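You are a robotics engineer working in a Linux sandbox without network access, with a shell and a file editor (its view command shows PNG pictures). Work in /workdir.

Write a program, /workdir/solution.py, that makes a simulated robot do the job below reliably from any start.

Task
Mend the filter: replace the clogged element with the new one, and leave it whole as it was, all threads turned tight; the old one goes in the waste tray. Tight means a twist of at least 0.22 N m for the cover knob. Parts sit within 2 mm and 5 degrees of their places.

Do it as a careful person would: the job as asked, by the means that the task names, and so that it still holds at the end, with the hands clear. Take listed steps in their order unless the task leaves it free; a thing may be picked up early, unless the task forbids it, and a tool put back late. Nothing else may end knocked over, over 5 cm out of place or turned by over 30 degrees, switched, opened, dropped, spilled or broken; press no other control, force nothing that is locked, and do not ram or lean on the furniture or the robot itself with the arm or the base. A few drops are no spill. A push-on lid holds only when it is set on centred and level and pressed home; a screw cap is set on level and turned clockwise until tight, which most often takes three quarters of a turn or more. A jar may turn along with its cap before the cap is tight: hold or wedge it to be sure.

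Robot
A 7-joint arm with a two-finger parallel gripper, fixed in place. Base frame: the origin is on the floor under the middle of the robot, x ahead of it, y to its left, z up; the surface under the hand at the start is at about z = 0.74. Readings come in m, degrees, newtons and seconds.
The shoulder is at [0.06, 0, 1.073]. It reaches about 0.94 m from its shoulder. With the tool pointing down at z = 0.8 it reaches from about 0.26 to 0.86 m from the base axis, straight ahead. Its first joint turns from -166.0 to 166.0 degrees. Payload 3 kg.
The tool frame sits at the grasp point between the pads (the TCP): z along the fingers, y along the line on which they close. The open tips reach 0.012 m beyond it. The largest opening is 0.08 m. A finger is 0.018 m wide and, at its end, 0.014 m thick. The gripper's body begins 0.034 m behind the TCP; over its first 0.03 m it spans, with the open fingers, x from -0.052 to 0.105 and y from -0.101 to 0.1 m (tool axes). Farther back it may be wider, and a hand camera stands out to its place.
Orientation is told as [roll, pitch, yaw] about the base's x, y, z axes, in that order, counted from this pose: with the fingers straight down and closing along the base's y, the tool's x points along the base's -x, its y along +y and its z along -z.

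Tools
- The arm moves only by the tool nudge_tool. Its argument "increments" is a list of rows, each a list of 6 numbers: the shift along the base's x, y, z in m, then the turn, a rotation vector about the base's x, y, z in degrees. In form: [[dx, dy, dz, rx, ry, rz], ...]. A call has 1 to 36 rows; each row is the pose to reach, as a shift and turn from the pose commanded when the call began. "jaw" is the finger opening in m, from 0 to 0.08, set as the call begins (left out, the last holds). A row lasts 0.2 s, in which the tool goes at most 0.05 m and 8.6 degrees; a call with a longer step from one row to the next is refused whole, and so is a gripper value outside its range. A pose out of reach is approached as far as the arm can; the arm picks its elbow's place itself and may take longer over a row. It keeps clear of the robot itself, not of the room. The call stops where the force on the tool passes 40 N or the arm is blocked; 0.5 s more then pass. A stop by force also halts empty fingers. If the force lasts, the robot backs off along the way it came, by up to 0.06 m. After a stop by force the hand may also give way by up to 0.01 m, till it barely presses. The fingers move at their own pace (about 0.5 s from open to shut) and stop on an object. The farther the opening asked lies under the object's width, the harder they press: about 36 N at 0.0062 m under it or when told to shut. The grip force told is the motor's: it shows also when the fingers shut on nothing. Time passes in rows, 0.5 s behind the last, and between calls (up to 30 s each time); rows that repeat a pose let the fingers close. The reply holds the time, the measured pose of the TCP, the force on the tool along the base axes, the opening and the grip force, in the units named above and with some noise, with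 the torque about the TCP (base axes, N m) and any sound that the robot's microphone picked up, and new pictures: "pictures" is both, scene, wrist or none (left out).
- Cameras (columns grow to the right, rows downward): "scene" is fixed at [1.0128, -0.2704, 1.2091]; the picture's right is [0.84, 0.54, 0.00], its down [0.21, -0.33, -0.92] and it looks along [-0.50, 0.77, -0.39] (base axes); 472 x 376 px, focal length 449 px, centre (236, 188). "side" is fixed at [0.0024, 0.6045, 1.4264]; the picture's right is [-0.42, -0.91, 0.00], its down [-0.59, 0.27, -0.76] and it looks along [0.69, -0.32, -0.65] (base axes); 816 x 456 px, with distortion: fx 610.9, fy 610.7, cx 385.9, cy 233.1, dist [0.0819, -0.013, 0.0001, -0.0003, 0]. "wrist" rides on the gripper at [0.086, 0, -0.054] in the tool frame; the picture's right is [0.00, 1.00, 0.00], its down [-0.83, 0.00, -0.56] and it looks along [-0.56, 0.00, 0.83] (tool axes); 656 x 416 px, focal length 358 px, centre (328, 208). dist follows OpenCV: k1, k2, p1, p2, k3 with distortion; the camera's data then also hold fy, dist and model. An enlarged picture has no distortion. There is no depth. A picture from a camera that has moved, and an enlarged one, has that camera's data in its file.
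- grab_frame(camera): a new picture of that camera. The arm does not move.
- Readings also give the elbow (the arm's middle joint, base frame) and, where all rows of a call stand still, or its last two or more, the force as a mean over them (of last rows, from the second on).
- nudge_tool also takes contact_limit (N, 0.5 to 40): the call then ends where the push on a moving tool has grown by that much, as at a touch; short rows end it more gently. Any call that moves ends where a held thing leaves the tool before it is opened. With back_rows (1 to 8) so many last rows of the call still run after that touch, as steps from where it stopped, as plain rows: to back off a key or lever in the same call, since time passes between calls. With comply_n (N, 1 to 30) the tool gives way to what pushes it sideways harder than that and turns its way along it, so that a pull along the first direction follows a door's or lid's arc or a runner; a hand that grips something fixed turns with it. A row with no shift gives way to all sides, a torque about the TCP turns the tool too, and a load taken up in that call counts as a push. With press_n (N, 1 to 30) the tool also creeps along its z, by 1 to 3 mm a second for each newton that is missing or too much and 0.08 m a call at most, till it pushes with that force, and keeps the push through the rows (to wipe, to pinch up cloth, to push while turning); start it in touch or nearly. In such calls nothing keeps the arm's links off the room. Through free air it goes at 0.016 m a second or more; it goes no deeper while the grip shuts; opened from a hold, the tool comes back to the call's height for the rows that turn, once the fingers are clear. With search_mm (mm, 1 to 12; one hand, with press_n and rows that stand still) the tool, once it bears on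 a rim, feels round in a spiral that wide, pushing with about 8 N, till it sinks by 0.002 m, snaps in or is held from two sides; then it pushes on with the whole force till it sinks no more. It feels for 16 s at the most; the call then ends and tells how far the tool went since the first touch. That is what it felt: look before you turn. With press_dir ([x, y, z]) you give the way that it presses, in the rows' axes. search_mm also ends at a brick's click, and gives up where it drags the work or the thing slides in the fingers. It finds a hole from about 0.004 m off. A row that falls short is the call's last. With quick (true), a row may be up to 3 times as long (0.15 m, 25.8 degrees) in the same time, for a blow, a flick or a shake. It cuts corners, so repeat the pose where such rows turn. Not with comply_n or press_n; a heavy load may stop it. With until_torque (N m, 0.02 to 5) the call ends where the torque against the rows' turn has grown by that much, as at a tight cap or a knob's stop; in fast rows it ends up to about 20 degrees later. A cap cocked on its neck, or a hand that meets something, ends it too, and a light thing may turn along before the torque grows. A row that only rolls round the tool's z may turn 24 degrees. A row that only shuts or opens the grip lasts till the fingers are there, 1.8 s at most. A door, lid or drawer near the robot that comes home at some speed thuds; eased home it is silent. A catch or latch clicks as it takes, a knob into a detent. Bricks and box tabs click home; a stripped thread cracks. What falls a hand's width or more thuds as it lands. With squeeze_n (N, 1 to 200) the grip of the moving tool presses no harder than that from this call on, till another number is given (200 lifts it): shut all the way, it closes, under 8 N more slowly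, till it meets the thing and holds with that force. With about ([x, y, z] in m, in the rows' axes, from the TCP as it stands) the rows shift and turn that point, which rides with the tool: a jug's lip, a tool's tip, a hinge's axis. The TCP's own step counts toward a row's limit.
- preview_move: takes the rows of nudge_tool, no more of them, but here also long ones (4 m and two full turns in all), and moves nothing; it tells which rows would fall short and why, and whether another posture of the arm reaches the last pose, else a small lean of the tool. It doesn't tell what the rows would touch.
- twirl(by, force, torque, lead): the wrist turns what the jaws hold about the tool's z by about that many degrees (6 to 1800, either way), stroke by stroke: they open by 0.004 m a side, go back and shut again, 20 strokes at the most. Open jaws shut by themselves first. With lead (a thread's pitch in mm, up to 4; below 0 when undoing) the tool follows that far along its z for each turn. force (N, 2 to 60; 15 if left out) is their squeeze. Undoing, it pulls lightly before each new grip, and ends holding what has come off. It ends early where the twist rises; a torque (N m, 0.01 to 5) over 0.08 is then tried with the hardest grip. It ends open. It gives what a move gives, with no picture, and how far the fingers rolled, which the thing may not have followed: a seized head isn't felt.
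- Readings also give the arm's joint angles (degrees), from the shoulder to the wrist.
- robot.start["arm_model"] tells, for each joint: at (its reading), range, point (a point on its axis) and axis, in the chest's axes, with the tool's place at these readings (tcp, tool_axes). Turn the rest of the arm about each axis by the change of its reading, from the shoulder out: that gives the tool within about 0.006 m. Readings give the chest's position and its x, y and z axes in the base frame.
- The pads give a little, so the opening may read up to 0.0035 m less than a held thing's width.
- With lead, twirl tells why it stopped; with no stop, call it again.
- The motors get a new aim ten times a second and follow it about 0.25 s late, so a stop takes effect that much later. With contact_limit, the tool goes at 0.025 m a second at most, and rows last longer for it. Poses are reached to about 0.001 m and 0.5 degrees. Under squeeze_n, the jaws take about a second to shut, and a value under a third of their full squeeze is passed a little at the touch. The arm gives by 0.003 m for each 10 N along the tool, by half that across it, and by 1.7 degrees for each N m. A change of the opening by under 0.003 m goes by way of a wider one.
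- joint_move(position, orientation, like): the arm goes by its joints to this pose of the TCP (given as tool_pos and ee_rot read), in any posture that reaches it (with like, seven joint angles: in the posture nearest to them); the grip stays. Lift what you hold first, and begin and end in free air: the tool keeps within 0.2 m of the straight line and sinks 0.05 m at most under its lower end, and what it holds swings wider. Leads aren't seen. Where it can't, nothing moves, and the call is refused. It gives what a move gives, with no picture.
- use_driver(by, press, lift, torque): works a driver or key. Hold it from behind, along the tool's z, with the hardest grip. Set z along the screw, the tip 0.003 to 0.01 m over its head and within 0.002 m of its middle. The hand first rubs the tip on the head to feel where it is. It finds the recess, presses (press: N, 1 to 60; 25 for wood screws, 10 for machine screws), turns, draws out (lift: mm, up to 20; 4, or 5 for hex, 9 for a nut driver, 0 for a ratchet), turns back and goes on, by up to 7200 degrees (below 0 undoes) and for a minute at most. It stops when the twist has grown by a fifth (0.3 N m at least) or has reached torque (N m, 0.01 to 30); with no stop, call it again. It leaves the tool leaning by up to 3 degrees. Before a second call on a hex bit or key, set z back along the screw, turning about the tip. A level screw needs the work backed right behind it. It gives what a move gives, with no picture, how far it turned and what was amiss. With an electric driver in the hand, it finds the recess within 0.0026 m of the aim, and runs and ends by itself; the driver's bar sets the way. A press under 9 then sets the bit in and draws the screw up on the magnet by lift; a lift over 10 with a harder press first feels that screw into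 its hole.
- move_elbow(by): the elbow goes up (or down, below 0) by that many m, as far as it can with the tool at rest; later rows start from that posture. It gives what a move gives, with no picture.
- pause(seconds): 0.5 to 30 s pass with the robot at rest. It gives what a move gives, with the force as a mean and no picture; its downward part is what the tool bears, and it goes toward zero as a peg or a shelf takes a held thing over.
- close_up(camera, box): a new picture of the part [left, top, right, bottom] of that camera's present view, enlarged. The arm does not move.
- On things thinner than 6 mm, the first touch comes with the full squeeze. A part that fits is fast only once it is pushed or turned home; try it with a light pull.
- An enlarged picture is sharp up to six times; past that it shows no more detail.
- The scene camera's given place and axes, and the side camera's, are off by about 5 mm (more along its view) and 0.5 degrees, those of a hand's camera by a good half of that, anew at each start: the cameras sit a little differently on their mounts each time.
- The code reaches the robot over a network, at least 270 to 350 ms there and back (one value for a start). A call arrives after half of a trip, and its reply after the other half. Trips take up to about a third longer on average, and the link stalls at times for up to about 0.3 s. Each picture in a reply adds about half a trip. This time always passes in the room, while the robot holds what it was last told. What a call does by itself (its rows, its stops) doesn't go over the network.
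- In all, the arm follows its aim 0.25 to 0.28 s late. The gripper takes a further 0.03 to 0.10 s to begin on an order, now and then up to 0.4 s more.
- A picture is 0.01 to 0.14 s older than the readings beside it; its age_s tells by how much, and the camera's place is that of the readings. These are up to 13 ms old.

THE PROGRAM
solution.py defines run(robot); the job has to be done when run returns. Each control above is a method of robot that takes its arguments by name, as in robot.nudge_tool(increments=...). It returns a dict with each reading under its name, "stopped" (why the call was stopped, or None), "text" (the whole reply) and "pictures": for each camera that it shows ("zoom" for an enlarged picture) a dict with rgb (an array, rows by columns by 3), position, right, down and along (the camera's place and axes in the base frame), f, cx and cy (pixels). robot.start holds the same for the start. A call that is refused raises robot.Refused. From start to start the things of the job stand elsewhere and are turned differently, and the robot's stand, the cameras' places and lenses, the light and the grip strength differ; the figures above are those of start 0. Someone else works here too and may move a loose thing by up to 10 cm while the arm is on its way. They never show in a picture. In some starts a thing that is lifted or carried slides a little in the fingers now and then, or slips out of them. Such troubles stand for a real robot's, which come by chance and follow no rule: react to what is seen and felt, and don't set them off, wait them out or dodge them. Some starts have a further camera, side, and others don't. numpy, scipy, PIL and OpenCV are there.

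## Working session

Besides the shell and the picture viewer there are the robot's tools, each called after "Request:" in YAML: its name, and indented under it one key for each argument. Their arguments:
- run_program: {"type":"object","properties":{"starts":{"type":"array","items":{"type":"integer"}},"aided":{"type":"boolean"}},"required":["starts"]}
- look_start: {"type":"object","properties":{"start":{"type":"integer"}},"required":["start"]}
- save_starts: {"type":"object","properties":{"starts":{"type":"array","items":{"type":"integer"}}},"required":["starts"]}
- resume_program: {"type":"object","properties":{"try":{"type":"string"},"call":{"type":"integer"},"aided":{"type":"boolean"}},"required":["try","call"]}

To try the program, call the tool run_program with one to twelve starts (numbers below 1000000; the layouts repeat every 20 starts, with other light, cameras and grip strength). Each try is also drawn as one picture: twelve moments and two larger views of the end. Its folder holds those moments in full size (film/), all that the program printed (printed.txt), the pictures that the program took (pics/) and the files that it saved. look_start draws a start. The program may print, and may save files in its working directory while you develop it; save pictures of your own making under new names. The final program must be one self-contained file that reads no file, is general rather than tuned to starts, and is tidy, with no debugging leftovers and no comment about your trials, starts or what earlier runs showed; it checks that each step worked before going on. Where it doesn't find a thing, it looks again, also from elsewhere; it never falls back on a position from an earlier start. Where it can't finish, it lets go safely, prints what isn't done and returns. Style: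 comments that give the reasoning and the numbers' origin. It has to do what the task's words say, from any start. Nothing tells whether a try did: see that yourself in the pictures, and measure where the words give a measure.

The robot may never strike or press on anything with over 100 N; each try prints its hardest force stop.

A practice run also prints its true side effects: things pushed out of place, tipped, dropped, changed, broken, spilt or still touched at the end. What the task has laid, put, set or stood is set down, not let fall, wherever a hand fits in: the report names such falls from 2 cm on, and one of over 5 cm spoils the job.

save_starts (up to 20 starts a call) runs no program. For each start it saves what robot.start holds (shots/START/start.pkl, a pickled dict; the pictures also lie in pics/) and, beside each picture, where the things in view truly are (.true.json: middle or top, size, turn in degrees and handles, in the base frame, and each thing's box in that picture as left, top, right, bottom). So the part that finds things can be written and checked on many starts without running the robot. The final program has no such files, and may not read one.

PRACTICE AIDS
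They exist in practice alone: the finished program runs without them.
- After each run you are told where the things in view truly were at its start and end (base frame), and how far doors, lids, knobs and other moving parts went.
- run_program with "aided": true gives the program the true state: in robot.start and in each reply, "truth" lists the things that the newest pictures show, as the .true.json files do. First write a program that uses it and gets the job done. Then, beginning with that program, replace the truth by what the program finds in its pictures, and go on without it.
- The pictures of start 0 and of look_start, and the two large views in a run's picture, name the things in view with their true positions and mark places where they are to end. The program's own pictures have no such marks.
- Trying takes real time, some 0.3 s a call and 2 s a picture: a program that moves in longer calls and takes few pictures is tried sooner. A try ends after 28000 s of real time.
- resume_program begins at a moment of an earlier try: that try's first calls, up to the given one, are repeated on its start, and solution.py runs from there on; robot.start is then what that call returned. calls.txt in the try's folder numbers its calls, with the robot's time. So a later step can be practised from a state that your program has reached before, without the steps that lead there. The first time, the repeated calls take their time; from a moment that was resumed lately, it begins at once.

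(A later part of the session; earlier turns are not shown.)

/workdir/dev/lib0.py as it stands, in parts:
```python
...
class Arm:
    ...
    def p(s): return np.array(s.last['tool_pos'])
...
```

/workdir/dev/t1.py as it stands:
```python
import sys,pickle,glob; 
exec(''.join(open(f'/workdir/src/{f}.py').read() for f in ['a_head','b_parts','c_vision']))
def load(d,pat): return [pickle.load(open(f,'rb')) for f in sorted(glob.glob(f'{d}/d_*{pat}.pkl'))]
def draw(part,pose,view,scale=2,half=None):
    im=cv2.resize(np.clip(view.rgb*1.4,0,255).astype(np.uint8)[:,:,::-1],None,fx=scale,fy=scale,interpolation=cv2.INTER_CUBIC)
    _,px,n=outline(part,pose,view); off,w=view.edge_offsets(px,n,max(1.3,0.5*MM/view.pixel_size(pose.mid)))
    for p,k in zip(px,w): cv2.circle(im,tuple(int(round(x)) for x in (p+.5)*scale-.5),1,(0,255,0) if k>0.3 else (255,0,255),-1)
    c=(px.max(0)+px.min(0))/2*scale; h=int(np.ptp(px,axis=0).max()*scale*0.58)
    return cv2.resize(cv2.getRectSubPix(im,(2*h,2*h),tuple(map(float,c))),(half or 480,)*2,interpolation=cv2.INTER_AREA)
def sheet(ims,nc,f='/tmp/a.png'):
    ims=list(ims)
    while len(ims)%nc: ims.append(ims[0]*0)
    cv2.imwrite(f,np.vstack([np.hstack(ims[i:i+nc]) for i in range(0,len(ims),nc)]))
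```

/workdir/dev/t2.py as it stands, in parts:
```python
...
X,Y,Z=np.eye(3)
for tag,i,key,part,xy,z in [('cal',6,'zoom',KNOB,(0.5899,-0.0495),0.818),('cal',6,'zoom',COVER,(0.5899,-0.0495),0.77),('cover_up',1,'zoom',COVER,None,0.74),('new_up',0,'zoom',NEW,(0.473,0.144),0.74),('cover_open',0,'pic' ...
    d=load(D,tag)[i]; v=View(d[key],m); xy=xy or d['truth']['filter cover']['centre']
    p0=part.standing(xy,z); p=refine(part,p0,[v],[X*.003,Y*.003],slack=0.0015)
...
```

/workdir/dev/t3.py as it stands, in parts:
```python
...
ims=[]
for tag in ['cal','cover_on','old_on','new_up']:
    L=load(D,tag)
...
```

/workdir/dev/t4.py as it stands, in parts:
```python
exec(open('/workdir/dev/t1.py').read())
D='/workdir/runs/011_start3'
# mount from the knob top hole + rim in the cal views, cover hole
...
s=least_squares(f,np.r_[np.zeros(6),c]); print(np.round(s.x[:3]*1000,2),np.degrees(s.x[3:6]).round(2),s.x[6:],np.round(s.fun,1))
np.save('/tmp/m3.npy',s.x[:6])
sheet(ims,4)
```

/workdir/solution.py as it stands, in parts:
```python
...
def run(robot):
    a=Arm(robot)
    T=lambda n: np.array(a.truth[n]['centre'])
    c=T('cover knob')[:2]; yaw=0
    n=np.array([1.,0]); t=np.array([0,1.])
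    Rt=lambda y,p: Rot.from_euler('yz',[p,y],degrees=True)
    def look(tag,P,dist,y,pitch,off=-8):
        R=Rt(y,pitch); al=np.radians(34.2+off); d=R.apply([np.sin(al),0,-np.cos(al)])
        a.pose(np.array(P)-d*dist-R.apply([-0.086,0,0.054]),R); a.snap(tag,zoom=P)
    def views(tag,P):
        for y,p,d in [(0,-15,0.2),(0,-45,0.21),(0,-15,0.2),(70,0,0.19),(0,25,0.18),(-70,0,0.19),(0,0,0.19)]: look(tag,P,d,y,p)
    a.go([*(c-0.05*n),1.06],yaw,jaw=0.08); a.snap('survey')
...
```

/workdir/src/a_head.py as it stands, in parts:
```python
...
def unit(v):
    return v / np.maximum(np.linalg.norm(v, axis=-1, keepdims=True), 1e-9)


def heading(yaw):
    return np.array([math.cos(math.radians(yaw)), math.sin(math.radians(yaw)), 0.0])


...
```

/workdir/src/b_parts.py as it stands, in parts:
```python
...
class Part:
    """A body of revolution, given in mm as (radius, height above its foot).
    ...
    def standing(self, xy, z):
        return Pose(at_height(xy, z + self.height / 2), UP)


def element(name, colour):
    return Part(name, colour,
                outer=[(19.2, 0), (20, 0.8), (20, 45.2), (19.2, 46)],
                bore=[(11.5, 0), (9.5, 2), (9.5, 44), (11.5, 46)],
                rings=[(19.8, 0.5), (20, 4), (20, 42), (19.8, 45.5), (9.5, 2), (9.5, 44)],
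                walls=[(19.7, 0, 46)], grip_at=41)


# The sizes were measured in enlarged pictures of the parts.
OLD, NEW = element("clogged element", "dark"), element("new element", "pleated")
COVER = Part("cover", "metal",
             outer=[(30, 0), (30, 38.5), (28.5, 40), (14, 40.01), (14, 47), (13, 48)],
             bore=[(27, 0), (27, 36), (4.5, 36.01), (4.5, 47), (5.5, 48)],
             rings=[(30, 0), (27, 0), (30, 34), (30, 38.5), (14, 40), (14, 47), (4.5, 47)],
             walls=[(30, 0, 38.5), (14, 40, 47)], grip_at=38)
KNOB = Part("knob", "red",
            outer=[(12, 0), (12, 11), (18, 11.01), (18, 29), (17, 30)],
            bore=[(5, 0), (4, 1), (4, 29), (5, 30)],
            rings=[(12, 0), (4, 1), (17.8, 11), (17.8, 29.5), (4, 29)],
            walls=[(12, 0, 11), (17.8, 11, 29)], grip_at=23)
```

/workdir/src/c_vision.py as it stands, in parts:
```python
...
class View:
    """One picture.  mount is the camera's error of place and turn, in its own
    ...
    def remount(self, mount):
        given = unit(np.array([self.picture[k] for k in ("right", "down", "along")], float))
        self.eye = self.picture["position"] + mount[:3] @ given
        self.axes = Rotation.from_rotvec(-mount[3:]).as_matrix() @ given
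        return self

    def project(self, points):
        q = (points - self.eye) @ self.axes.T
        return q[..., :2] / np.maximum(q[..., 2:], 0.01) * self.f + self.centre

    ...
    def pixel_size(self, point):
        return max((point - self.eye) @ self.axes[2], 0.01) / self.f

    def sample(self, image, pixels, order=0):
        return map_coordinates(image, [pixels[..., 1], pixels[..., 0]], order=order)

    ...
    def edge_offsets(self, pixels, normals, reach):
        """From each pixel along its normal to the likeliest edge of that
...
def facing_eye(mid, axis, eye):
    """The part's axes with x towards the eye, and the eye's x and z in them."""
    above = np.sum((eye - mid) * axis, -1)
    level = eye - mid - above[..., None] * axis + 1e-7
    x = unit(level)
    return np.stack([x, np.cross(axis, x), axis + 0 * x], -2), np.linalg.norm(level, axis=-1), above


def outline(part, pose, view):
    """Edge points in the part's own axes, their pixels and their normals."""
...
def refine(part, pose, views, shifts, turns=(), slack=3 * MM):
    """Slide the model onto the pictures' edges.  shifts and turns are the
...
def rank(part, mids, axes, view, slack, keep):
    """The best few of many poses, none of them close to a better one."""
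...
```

View /tmp/a.png

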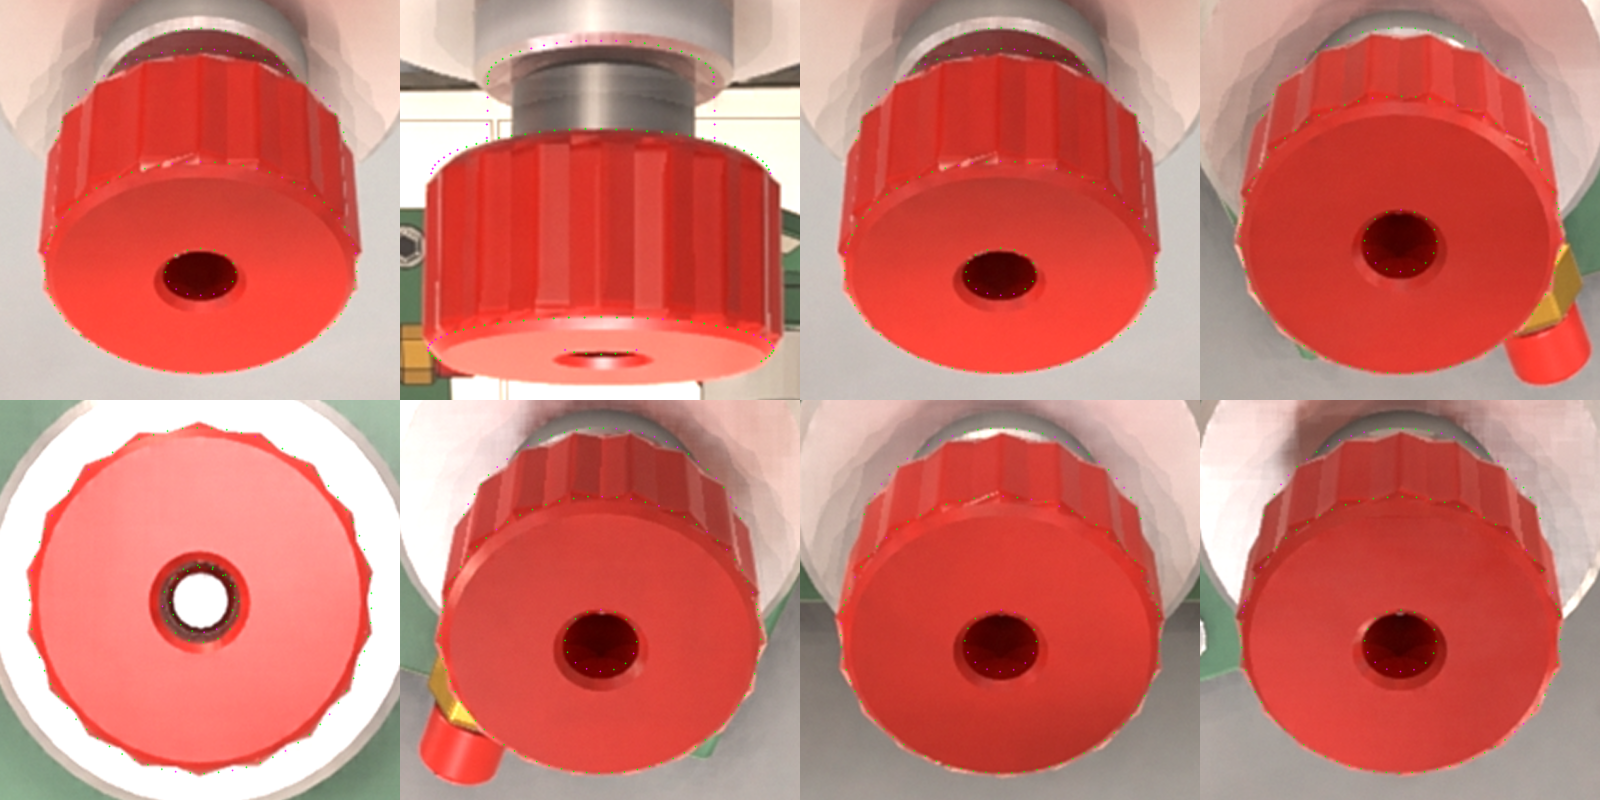

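```bash
cd /workdir; python3 - <<'E'
import re
s=open('src/b_parts.py').read()
i=s.index('KNOB = Part')
s=s[:i]+'''KNOB = Part("knob", "red",
            outer=[(9.5, 0), (9.5, 10), (17, 10.01), (17.8, 11.5), (17.8, 28.7), (17, 30)],
            bore=[(5, 0), (4, 1), (4, 29), (5, 30)],
            rings=[(9.5, 0), (4, 1), (17.6, 11.5), (17.6, 28.7), (16.8, 30), (4, 29)],
            walls=[(9.5, 0, 10), (17.8, 11.5, 28.7)], grip_at=23)
'''
open('src/b_parts.py','w').write(s)
E
cat > dev/t5.py <<'E'
exec(open('/workdir/dev/t1.py').read())
D='/workdir/runs/011_start3'
c=np.array([0.5902,-0.0501])
items=[]
for d in load(D,'cal'): v=View(d['zoom']); items+= [(KNOB,v,0,0.818)]
for d in load(D,'knob_open')[:1]: items+=[(KNOB,View(d['pic']),0,0.818)]
for d in load(D,'cover_on'): items+=[(COVER,View(d['zoom']),0,0.77)]
for d in load(D,'new_up'): items+=[(NEW,View(d['zoom']),1,0.74)]
x=np.r_[np.load('/tmp/m3.npy'),c,0.574,0.167]
x[:6]=np.r_[0,0.0015,-0.002,np.radians([-0.29,0.41,0])]
def pose(x,part,k,z): return part.standing(x[6+2*k:8+2*k],z)
for reach in (8,6,4,3,2,2,1.5,1.5):
    M=[]
    for part,v,k,z in items:
        v.remount(x[:6]); p=pose(x,part,k,z); local,px,n=outline(part,p,v); off,w=v.edge_offsets(px,n,reach); M.append((local,px+n*off[:,None],n,w))
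    def f(x):
        e=[x[:3]/0.003,x[3:6]/0.005]
        for (part,v,k,z),(local,t,n,w) in zip(items,M):
            v.remount(x[:6]); p=pose(x,part,k,z)
            e.append(np.sum((v.project(p.mid+local@facing_eye(*p,v.eye)[0])-t)*n,1)*w*2/reach)
        return np.concatenate(e)
    x=least_squares(f,x,loss='cauchy',x_scale=0.001).x
    print(np.round(x[:3]*1000,2),np.degrees(x[3:6]).round(2),x[6:].round(5))
np.save('/tmp/m3.npy',x[:6]); np.save('/tmp/x3.npy',x)
# Hough maps
ims=[]
for part,z0,tag,k in [(KNOB,0.818,'cal',0),(COVER,0.77,'cover_on',0),(NEW,0.74,'new_up',1)]:
    rs=np.arange(2,33,0.1); zs=np.arange(-4,52,0.1); H=np.zeros((len(zs),len(rs)))
    a=np.linspace(0,2*np.pi,48,endpoint=False); R,Z=np.meshgrid(rs*MM,zs*MM)
    for d in load(D,tag):
        v=View(d['zoom'],x[:6]); st,dbl=v.edge_map; tot,cc,ss=v.gradients
        for t in a:
            P=np.stack([x[6+2*k]+R*np.cos(t),x[7+2*k]+R*np.sin(t),z0+Z],-1); px=v.project(P); w=unit(v.project(P+MM*np.array([-np.sin(t),np.cos(t),0]))-px); nx,ny=-w[...,1],w[...,0]
            T,C,S=(v.sample(g,px,1) for g in (tot,cc,ss)); ac=np.maximum((C*(nx*nx-ny*ny)+2*S*nx*ny),0)
            H+=np.tanh(np.sqrt(ac)/0.05)
    H=np.clip((H-np.median(H))/(H.max()-np.median(H)),0,1); im=cv2.applyColorMap((H[::-1]*255).astype(np.uint8),cv2.COLORMAP_INFERNO); im=cv2.resize(im,None,fx=1.7,fy=1.7)
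    for r in range(5,33,5): cv2.putText(im,str(r),(int((r-2)*17)-5,12),0,0.45,(0,255,0),1); cv2.line(im,(int((r-2)*17),0),(int((r-2)*17),2000),(0,90,0),1)
    for z in range(0,52,5): y=int((51.9-z)*17); cv2.putText(im,str(z),(0,y),0,0.45,(0,255,0),1); cv2.line(im,(0,y),(600,y),(0,90,0),1)
    for r,z in part.rings*1000: cv2.circle(im,(int((r-2)*17),int((51.9-z)*17)),4,(255,255,0),1)
    ims.append(im)
sheet(ims,3)
E
time python3 dev/t5.py
```

```text
[ 0.38  1.72 -2.71] [-0.14  0.29 -0.22] [ 0.58996 -0.04979  0.57357  0.16739]
[ 0.55  1.78 -3.39] [-0.09  0.26 -0.39] [ 0.58984 -0.04961  0.57339  0.16744]
[ 0.68  1.8  -3.84] [-0.09  0.22 -0.35] [ 0.58978 -0.04952  0.57337  0.16746]
[ 0.72  1.88 -4.18] [-0.07  0.2  -0.3 ] [ 0.58975 -0.0495   0.57337  0.16747]
[ 0.75  1.91 -4.42] [-0.07  0.19 -0.29] [ 0.58973 -0.04949  0.57338  0.16748]
[ 0.76  1.94 -4.49] [-0.07  0.18 -0.29] [ 0.58972 -0.04948  0.57338  0.16748]
[ 0.8   1.92 -4.58] [-0.07  0.18 -0.28] [ 0.5897  -0.04948  0.57337  0.1675 ]
[ 0.82  1.92 -4.61] [-0.07  0.17 -0.29] [ 0.5897  -0.04948  0.57337  0.16751]
real	0m43.351s
user	0m43.678s
sys	0m2.913s
```

View /tmp/a.png

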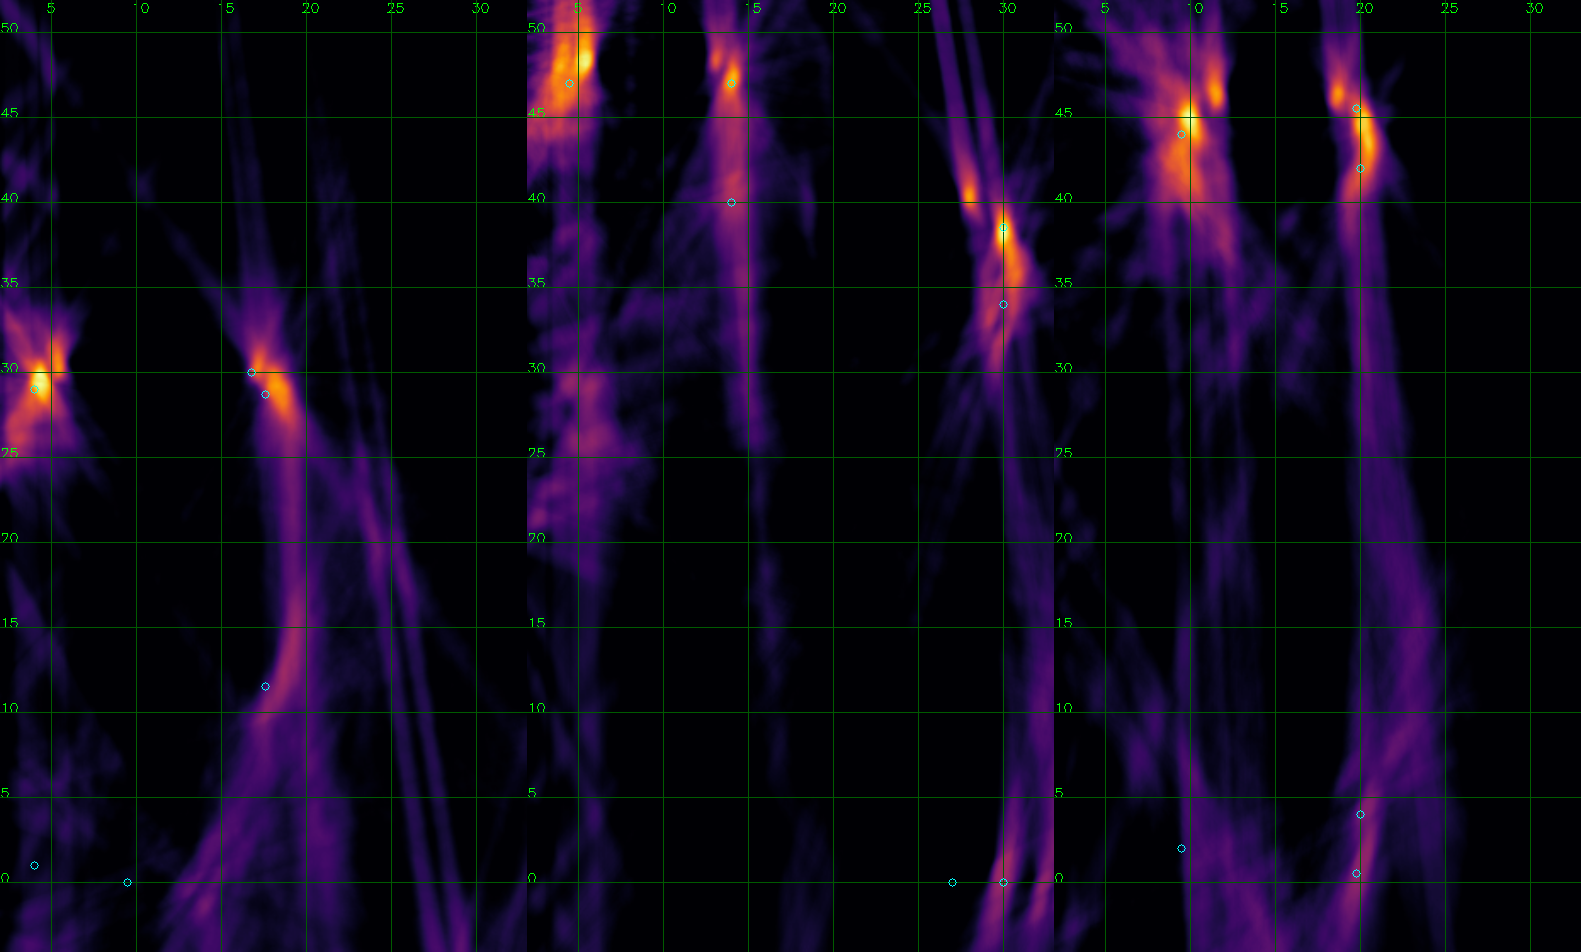

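```bash
cd /workdir; cat > dev/t3.py <<'E'
exec(open('/workdir/dev/t1.py').read())
D='/workdir/runs/011_start3'
ims=[]
def sq(z,c=None):
    im=np.clip(z*1.3,0,255).astype(np.uint8)[:,:,::-1]; return im[8:408,128:528]
for tag in ['knob_lying','cover_lying','new_lying']:
    for d in load(D,tag): ims.append(sq(d['zoom']['rgb']))
    d=load(D,tag.split('_')[0]+'_heldtilt')[0]; ims.append(np.clip(d['pic']['rgb']*1.3,0,255).astype(np.uint8)[16:416,128:528,::-1])
for tag,i in [('knob_open',0),('knob_held',0),('cover_seated',0),('cover_held',0)]:
    d=load(D,tag)[i]; ims.append(np.clip(d['pic']['rgb']*1.3,0,255).astype(np.uint8)[16:416,128:528,::-1])
sheet(ims,4)
E
python3 dev/t3.py
```

```text
(no output)
```

View /tmp/a.png

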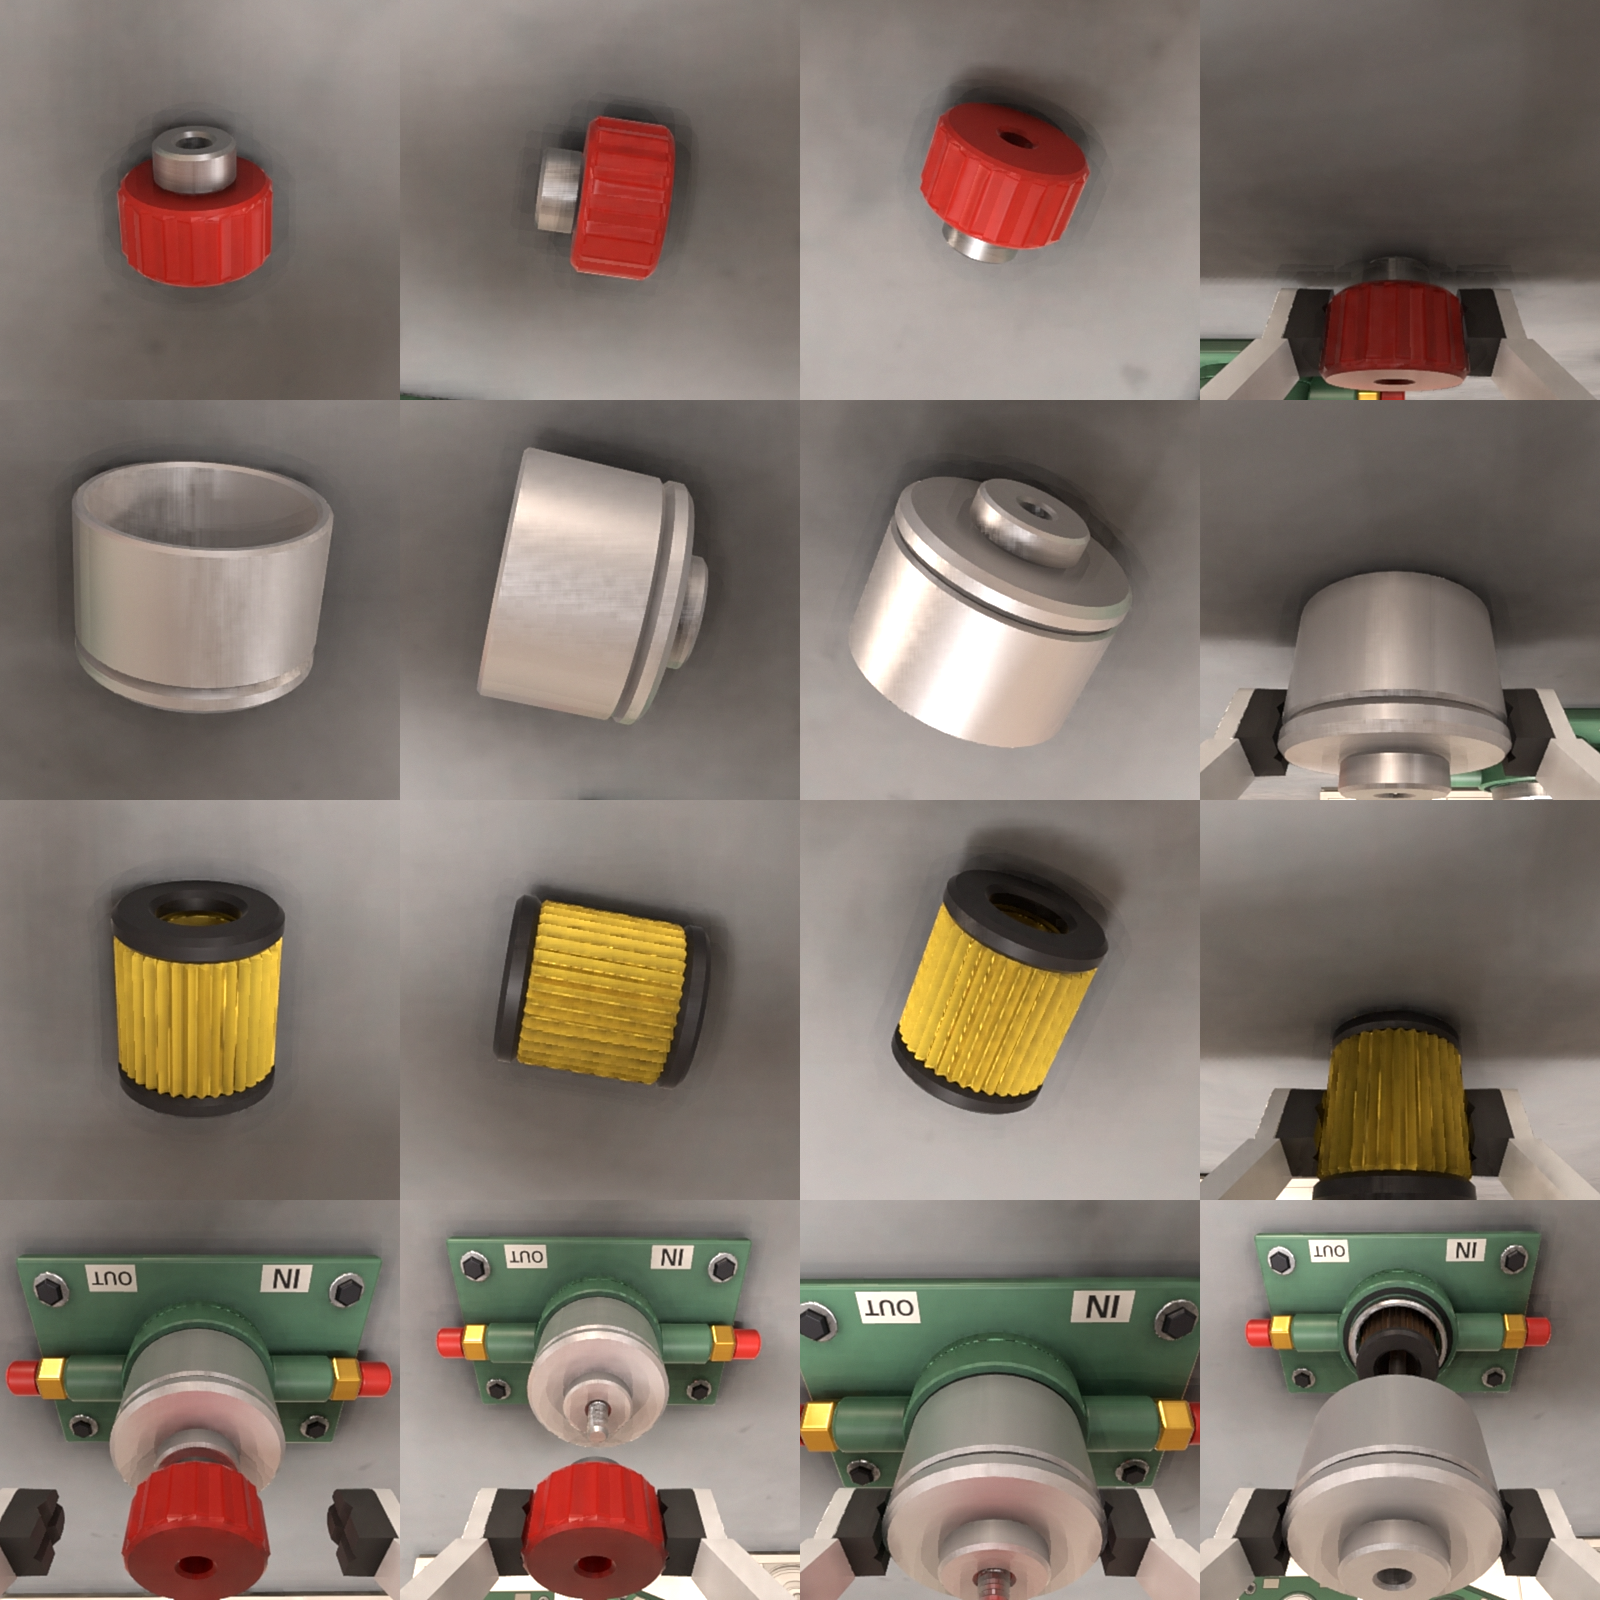

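```bash
cd /workdir; python3 - <<'E'
s=open('src/b_parts.py').read()
i=s.index('def element')
s=s[:i]+'''def element(name, colour):
    return Part(name, colour,
                outer=[(18.6, 0), (20, 1.4), (20, 44.6), (18.6, 46)],
                bore=[(11.5, 0), (10, 1.5), (10, 44.5), (11.5, 46)],
                rings=[(20, 1.4), (20, 4), (20, 42), (20, 44.6), (18.6, 0), (18.6, 46), (10, 1.5), (10, 44.5)],
                walls=[(19.8, 1, 45)], grip_at=44)


# The sizes were measured in enlarged pictures of the parts.
OLD, NEW = element("clogged element", "dark"), element("new element", "pleated")
COVER = Part("cover", "metal",
             outer=[(29.5, 0), (30, 0.5), (30, 38), (28, 40), (14, 40.01), (14, 47), (13, 48)],
             bore=[(28, 0), (27.5, 0.5), (27.5, 36), (4.5, 36.01), (4.5, 47), (5.5, 48)],
             rings=[(30, 0.5), (27.5, 0.5), (30, 32), (30, 34.5), (30, 38), (28, 40), (14, 40), (14, 47), (4.5, 47)],
             walls=[(30, 0.5, 38), (14, 40, 47)], grip_at=34)
KNOB = Part("knob", "red",
            outer=[(9.5, 0), (9.5, 10), (17, 10.01), (18, 11.3), (18, 28.7), (17, 30)],
            bore=[(5.3, 0), (4.3, 1), (4.3, 29), (5.3, 30)],
            rings=[(9.5, 0.3), (4.3, 1), (17.8, 11.3), (17.8, 28.7), (17, 30), (4.3, 29)],
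            walls=[(9.5, 0, 10), (18, 11.3, 28.7)], grip_at=22)
'''
open('src/b_parts.py','w').write(s)
E
cat > dev/t6.py <<'E'
exec(open('/workdir/dev/t1.py').read())
D='/workdir/runs/011_start3'; X,Y,Z=np.eye(3)
x=np.load('/tmp/x3.npy'); c=x[6:8]
G=[]
def lying(part,tag,name):
    L=load(D,tag); V=[View(d['zoom'],x[:6]) for d in L]; mid=np.array(L[0]['truth'][name]['centre'])
    ax=np.array([heading(a) for a in range(0,360,10)]); p=rank(part,np.tile(mid,(36,1)),ax,V[0],2*MM,1)[0]
    return [part,V,refine(part,p,V,np.eye(3)*.003,np.eye(3)*.2),'free']
G+=[[KNOB,[View(d['zoom']) for d in load(D,'cal')]+[View(load(D,'knob_open')[0]['pic'])],KNOB.standing(c,0.818),0]]
G+=[[COVER,[View(d['zoom']) for d in load(D,'cover_on')]+[View(load(D,t)[0]['pic']) for t in ('cover_open','cover_seated')],COVER.standing(c,0.77),0]]
G+=[[NEW,[View(d['zoom']) for d in load(D,'new_up')],NEW.standing(x[8:10],0.74),1]]
G+=[lying(KNOB,'knob_lying','cover knob'),lying(COVER,'cover_lying','filter cover'),lying(NEW,'new_lying','new element')]
for g in G[3:]: print(g[2])
items=[(g,v) for g in G[:3] for v in g[1]]
for reach in (2,1.5,1.2):
    M=[]
    for g,v in items:
        v.remount(x[:6]); local,px,n=outline(g[0],g[2],v); off,w=v.edge_offsets(px,n,reach); M.append((local,px+n*off[:,None],n,w))
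    def f(x):
        e=[x[:3]/0.003,x[3:6]/0.005]
        for (g,v),(local,t,n,w) in zip(items,M):
            v.remount(x[:6]); p=g[2]=Pose(np.r_[x[6+2*g[3]:8+2*g[3]],g[2].mid[2]],UP)
            e.append(np.sum((v.project(p.mid+local@facing_eye(*p,v.eye)[0])-t)*n,1)*w*3/reach)
        return np.concatenate(e)
    x=least_squares(f,x,loss='cauchy',x_scale=0.001).x; f(x)
    print(np.round(x[:3]*1000,2),np.degrees(x[3:6]).round(2),x[6:].round(5))
np.save('/tmp/x3.npy',x); np.save('/tmp/m3.npy',x[:6])
ims=[]
for g in G[3:]:
    for v in g[1]: v.remount(x[:6])
    g[2]=refine(g[0],g[2],g[1],np.eye(3)*.003,np.eye(3)*.2,1*MM); ims+=[draw(g[0],g[2],v,3,400) for v in g[1]]; print(g[2])
    h=G[G.index(g)-3] if 0 else [k for k in G[:3] if k[0] is g[0]][0]; ims.append(draw(h[0],h[2],h[1][-1],3,400))
sheet(ims,4)
for part in (KNOB,COVER,NEW):
    rings,walls=part.rings,part.walls
    for kind,rows in (('ring',rings),('wall',walls)):
      for row in rows:
        A=[];b=[];W=[]
        part.rings=row[None] if kind=='ring' else rings[:0]; part.walls=row[None] if kind=='wall' else walls[:0]
        for g in G:
            if g[0] is not part: continue
            for v in g[1]:
                try: local,px,n=outline(part,g[2],v)
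                except ValueError: continue
                if not len(px): continue
                off,w=v.edge_offsets(px,n,0.8*MM/v.pixel_size(g[2].mid)); F=facing_eye(*g[2],v.eye)[0]
                rad=unit(local*[1,1,0]); J=[np.sum((v.project(g[2].mid+(local+MM*d)@F)-px)*n,1) for d in (rad,Z)]
                A.append(np.array(J).T*w[:,None]); b.append(off*w); W.append(w)
        A,b,W=np.vstack(A),np.concatenate(b),np.concatenate(W)
        s=np.linalg.solve(A.T@A+np.eye(2)*5,A.T@b); print(part.name,kind,row*1000,'d',s.round(2),'n',len(W),'found',W.mean().round(2))
    part.rings,part.walls=rings,walls
E
time python3 dev/t6.py
```

```text
Pose(mid=array([0.45468507, 0.03189422, 0.75883583]), axis=array([-0.04224598,  0.99860844,  0.03156675]))
Pose(mid=array([ 0.45172048, -0.1335691 ,  0.77041109]), axis=array([5.32564970e-02, 9.98580758e-01, 4.64632766e-04]))
Pose(mid=array([0.57571213, 0.16363971, 0.76029793]), axis=array([8.71074484e-03, 9.99961777e-01, 7.53614791e-04]))
[ 0.98  1.54 -4.36] [-0.12  0.12 -0.28] [ 0.58968 -0.04949  0.57334  0.16748]
[ 1.12  1.2  -4.3 ] [-0.2   0.07 -0.25] [ 0.58966 -0.0495   0.57333  0.16749]
[ 1.19  1.04 -4.28] [-0.25  0.04 -0.24] [ 0.58965 -0.04952  0.57334  0.16749]
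Pose(mid=array([0.45474394, 0.03184339, 0.75859479]), axis=array([-0.05482547,  0.99804118,  0.03013251]))
Pose(mid=array([ 0.4517573 , -0.13368539,  0.76994962]), axis=array([ 5.30518798e-02,  9.98591363e-01, -8.87480284e-04]))
Pose(mid=array([0.57571498, 0.16361311, 0.75997057]), axis=array([0.00823516, 0.99996556, 0.00102961]))
knob ring [9.5 0.3] d [-0.1  -0.17] n 129 found 0.92
knob ring [4.3 1. ] d [-0.15 -0.23] n 29 found 1.0
knob ring [17.8 11.3] d [0.32 0.13] n 357 found 0.79
knob ring [17.8 28.7] d [0.19 0.02] n 623 found 0.83
knob ring [17. 30.] d [0.14 0.03] n 772 found 0.91
knob ring [ 4.3 29. ] d [0.03 0.06] n 157 found 0.92
knob wall [ 9.5  0.  10. ] d [0.44 0.  ] n 40 found 0.85
knob wall [18.  11.3 28.7] d [ 0.05 -0.  ] n 264 found 0.8
cover ring [30.   0.5] d [-0.04  0.25] n 623 found 0.94
cover ring [27.5  0.5] d [ 0.24 -0.21] n 255 found 0.48
cover ring [30. 32.] d [-0.   -0.01] n 607 found 0.91
cover ring [30.  34.5] d [0.   0.32] n 609 found 0.94
cover ring [30. 38.] d [-0.01  0.03] n 1142 found 0.95
cover ring [28. 40.] d [-0.    0.12] n 1184 found 0.86
cover ring [14. 40.] d [0.01 0.18] n 261 found 0.84
cover ring [14. 47.] d [0.04 0.03] n 529 found 0.86
cover ring [ 4.5 47. ] d [-0.03 -0.17] n 152 found 0.62
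cover wall [30.   0.5 38. ] d [-0.03  0.  ] n 550 found 0.97
cover wall [14. 40. 47.] d [ 0.01 -0.  ] n 94 found 0.88
new element ring [20.   1.4] d [ 0.05 -0.03] n 367 found 0.93
new element ring [20.  4.] d [0.22 0.39] n 357 found 0.88
new element ring [20. 42.] d [ 0.03 -0.37] n 363 found 0.86
new element ring [20.  44.6] d [ 0.05 -0.1 ] n 680 found 0.91
new element ring [18.6  0. ] d [-0.01 -0.05] n 164 found 0.89
new element ring [18.6 46. ] d [0.07 0.08] n 674 found 0.91
new element ring [10.   1.5] d [-0.   -0.07] n 89 found 0.78
new element ring [10.  44.5] d [-0.06  0.01] n 292 found 0.95
new element wall [19.8  1.  45. ] d [ 0.21 -0.  ] n 12 found 1.0
real	0m3.516s
user	0m4.295s
sys	0m0.446s
```

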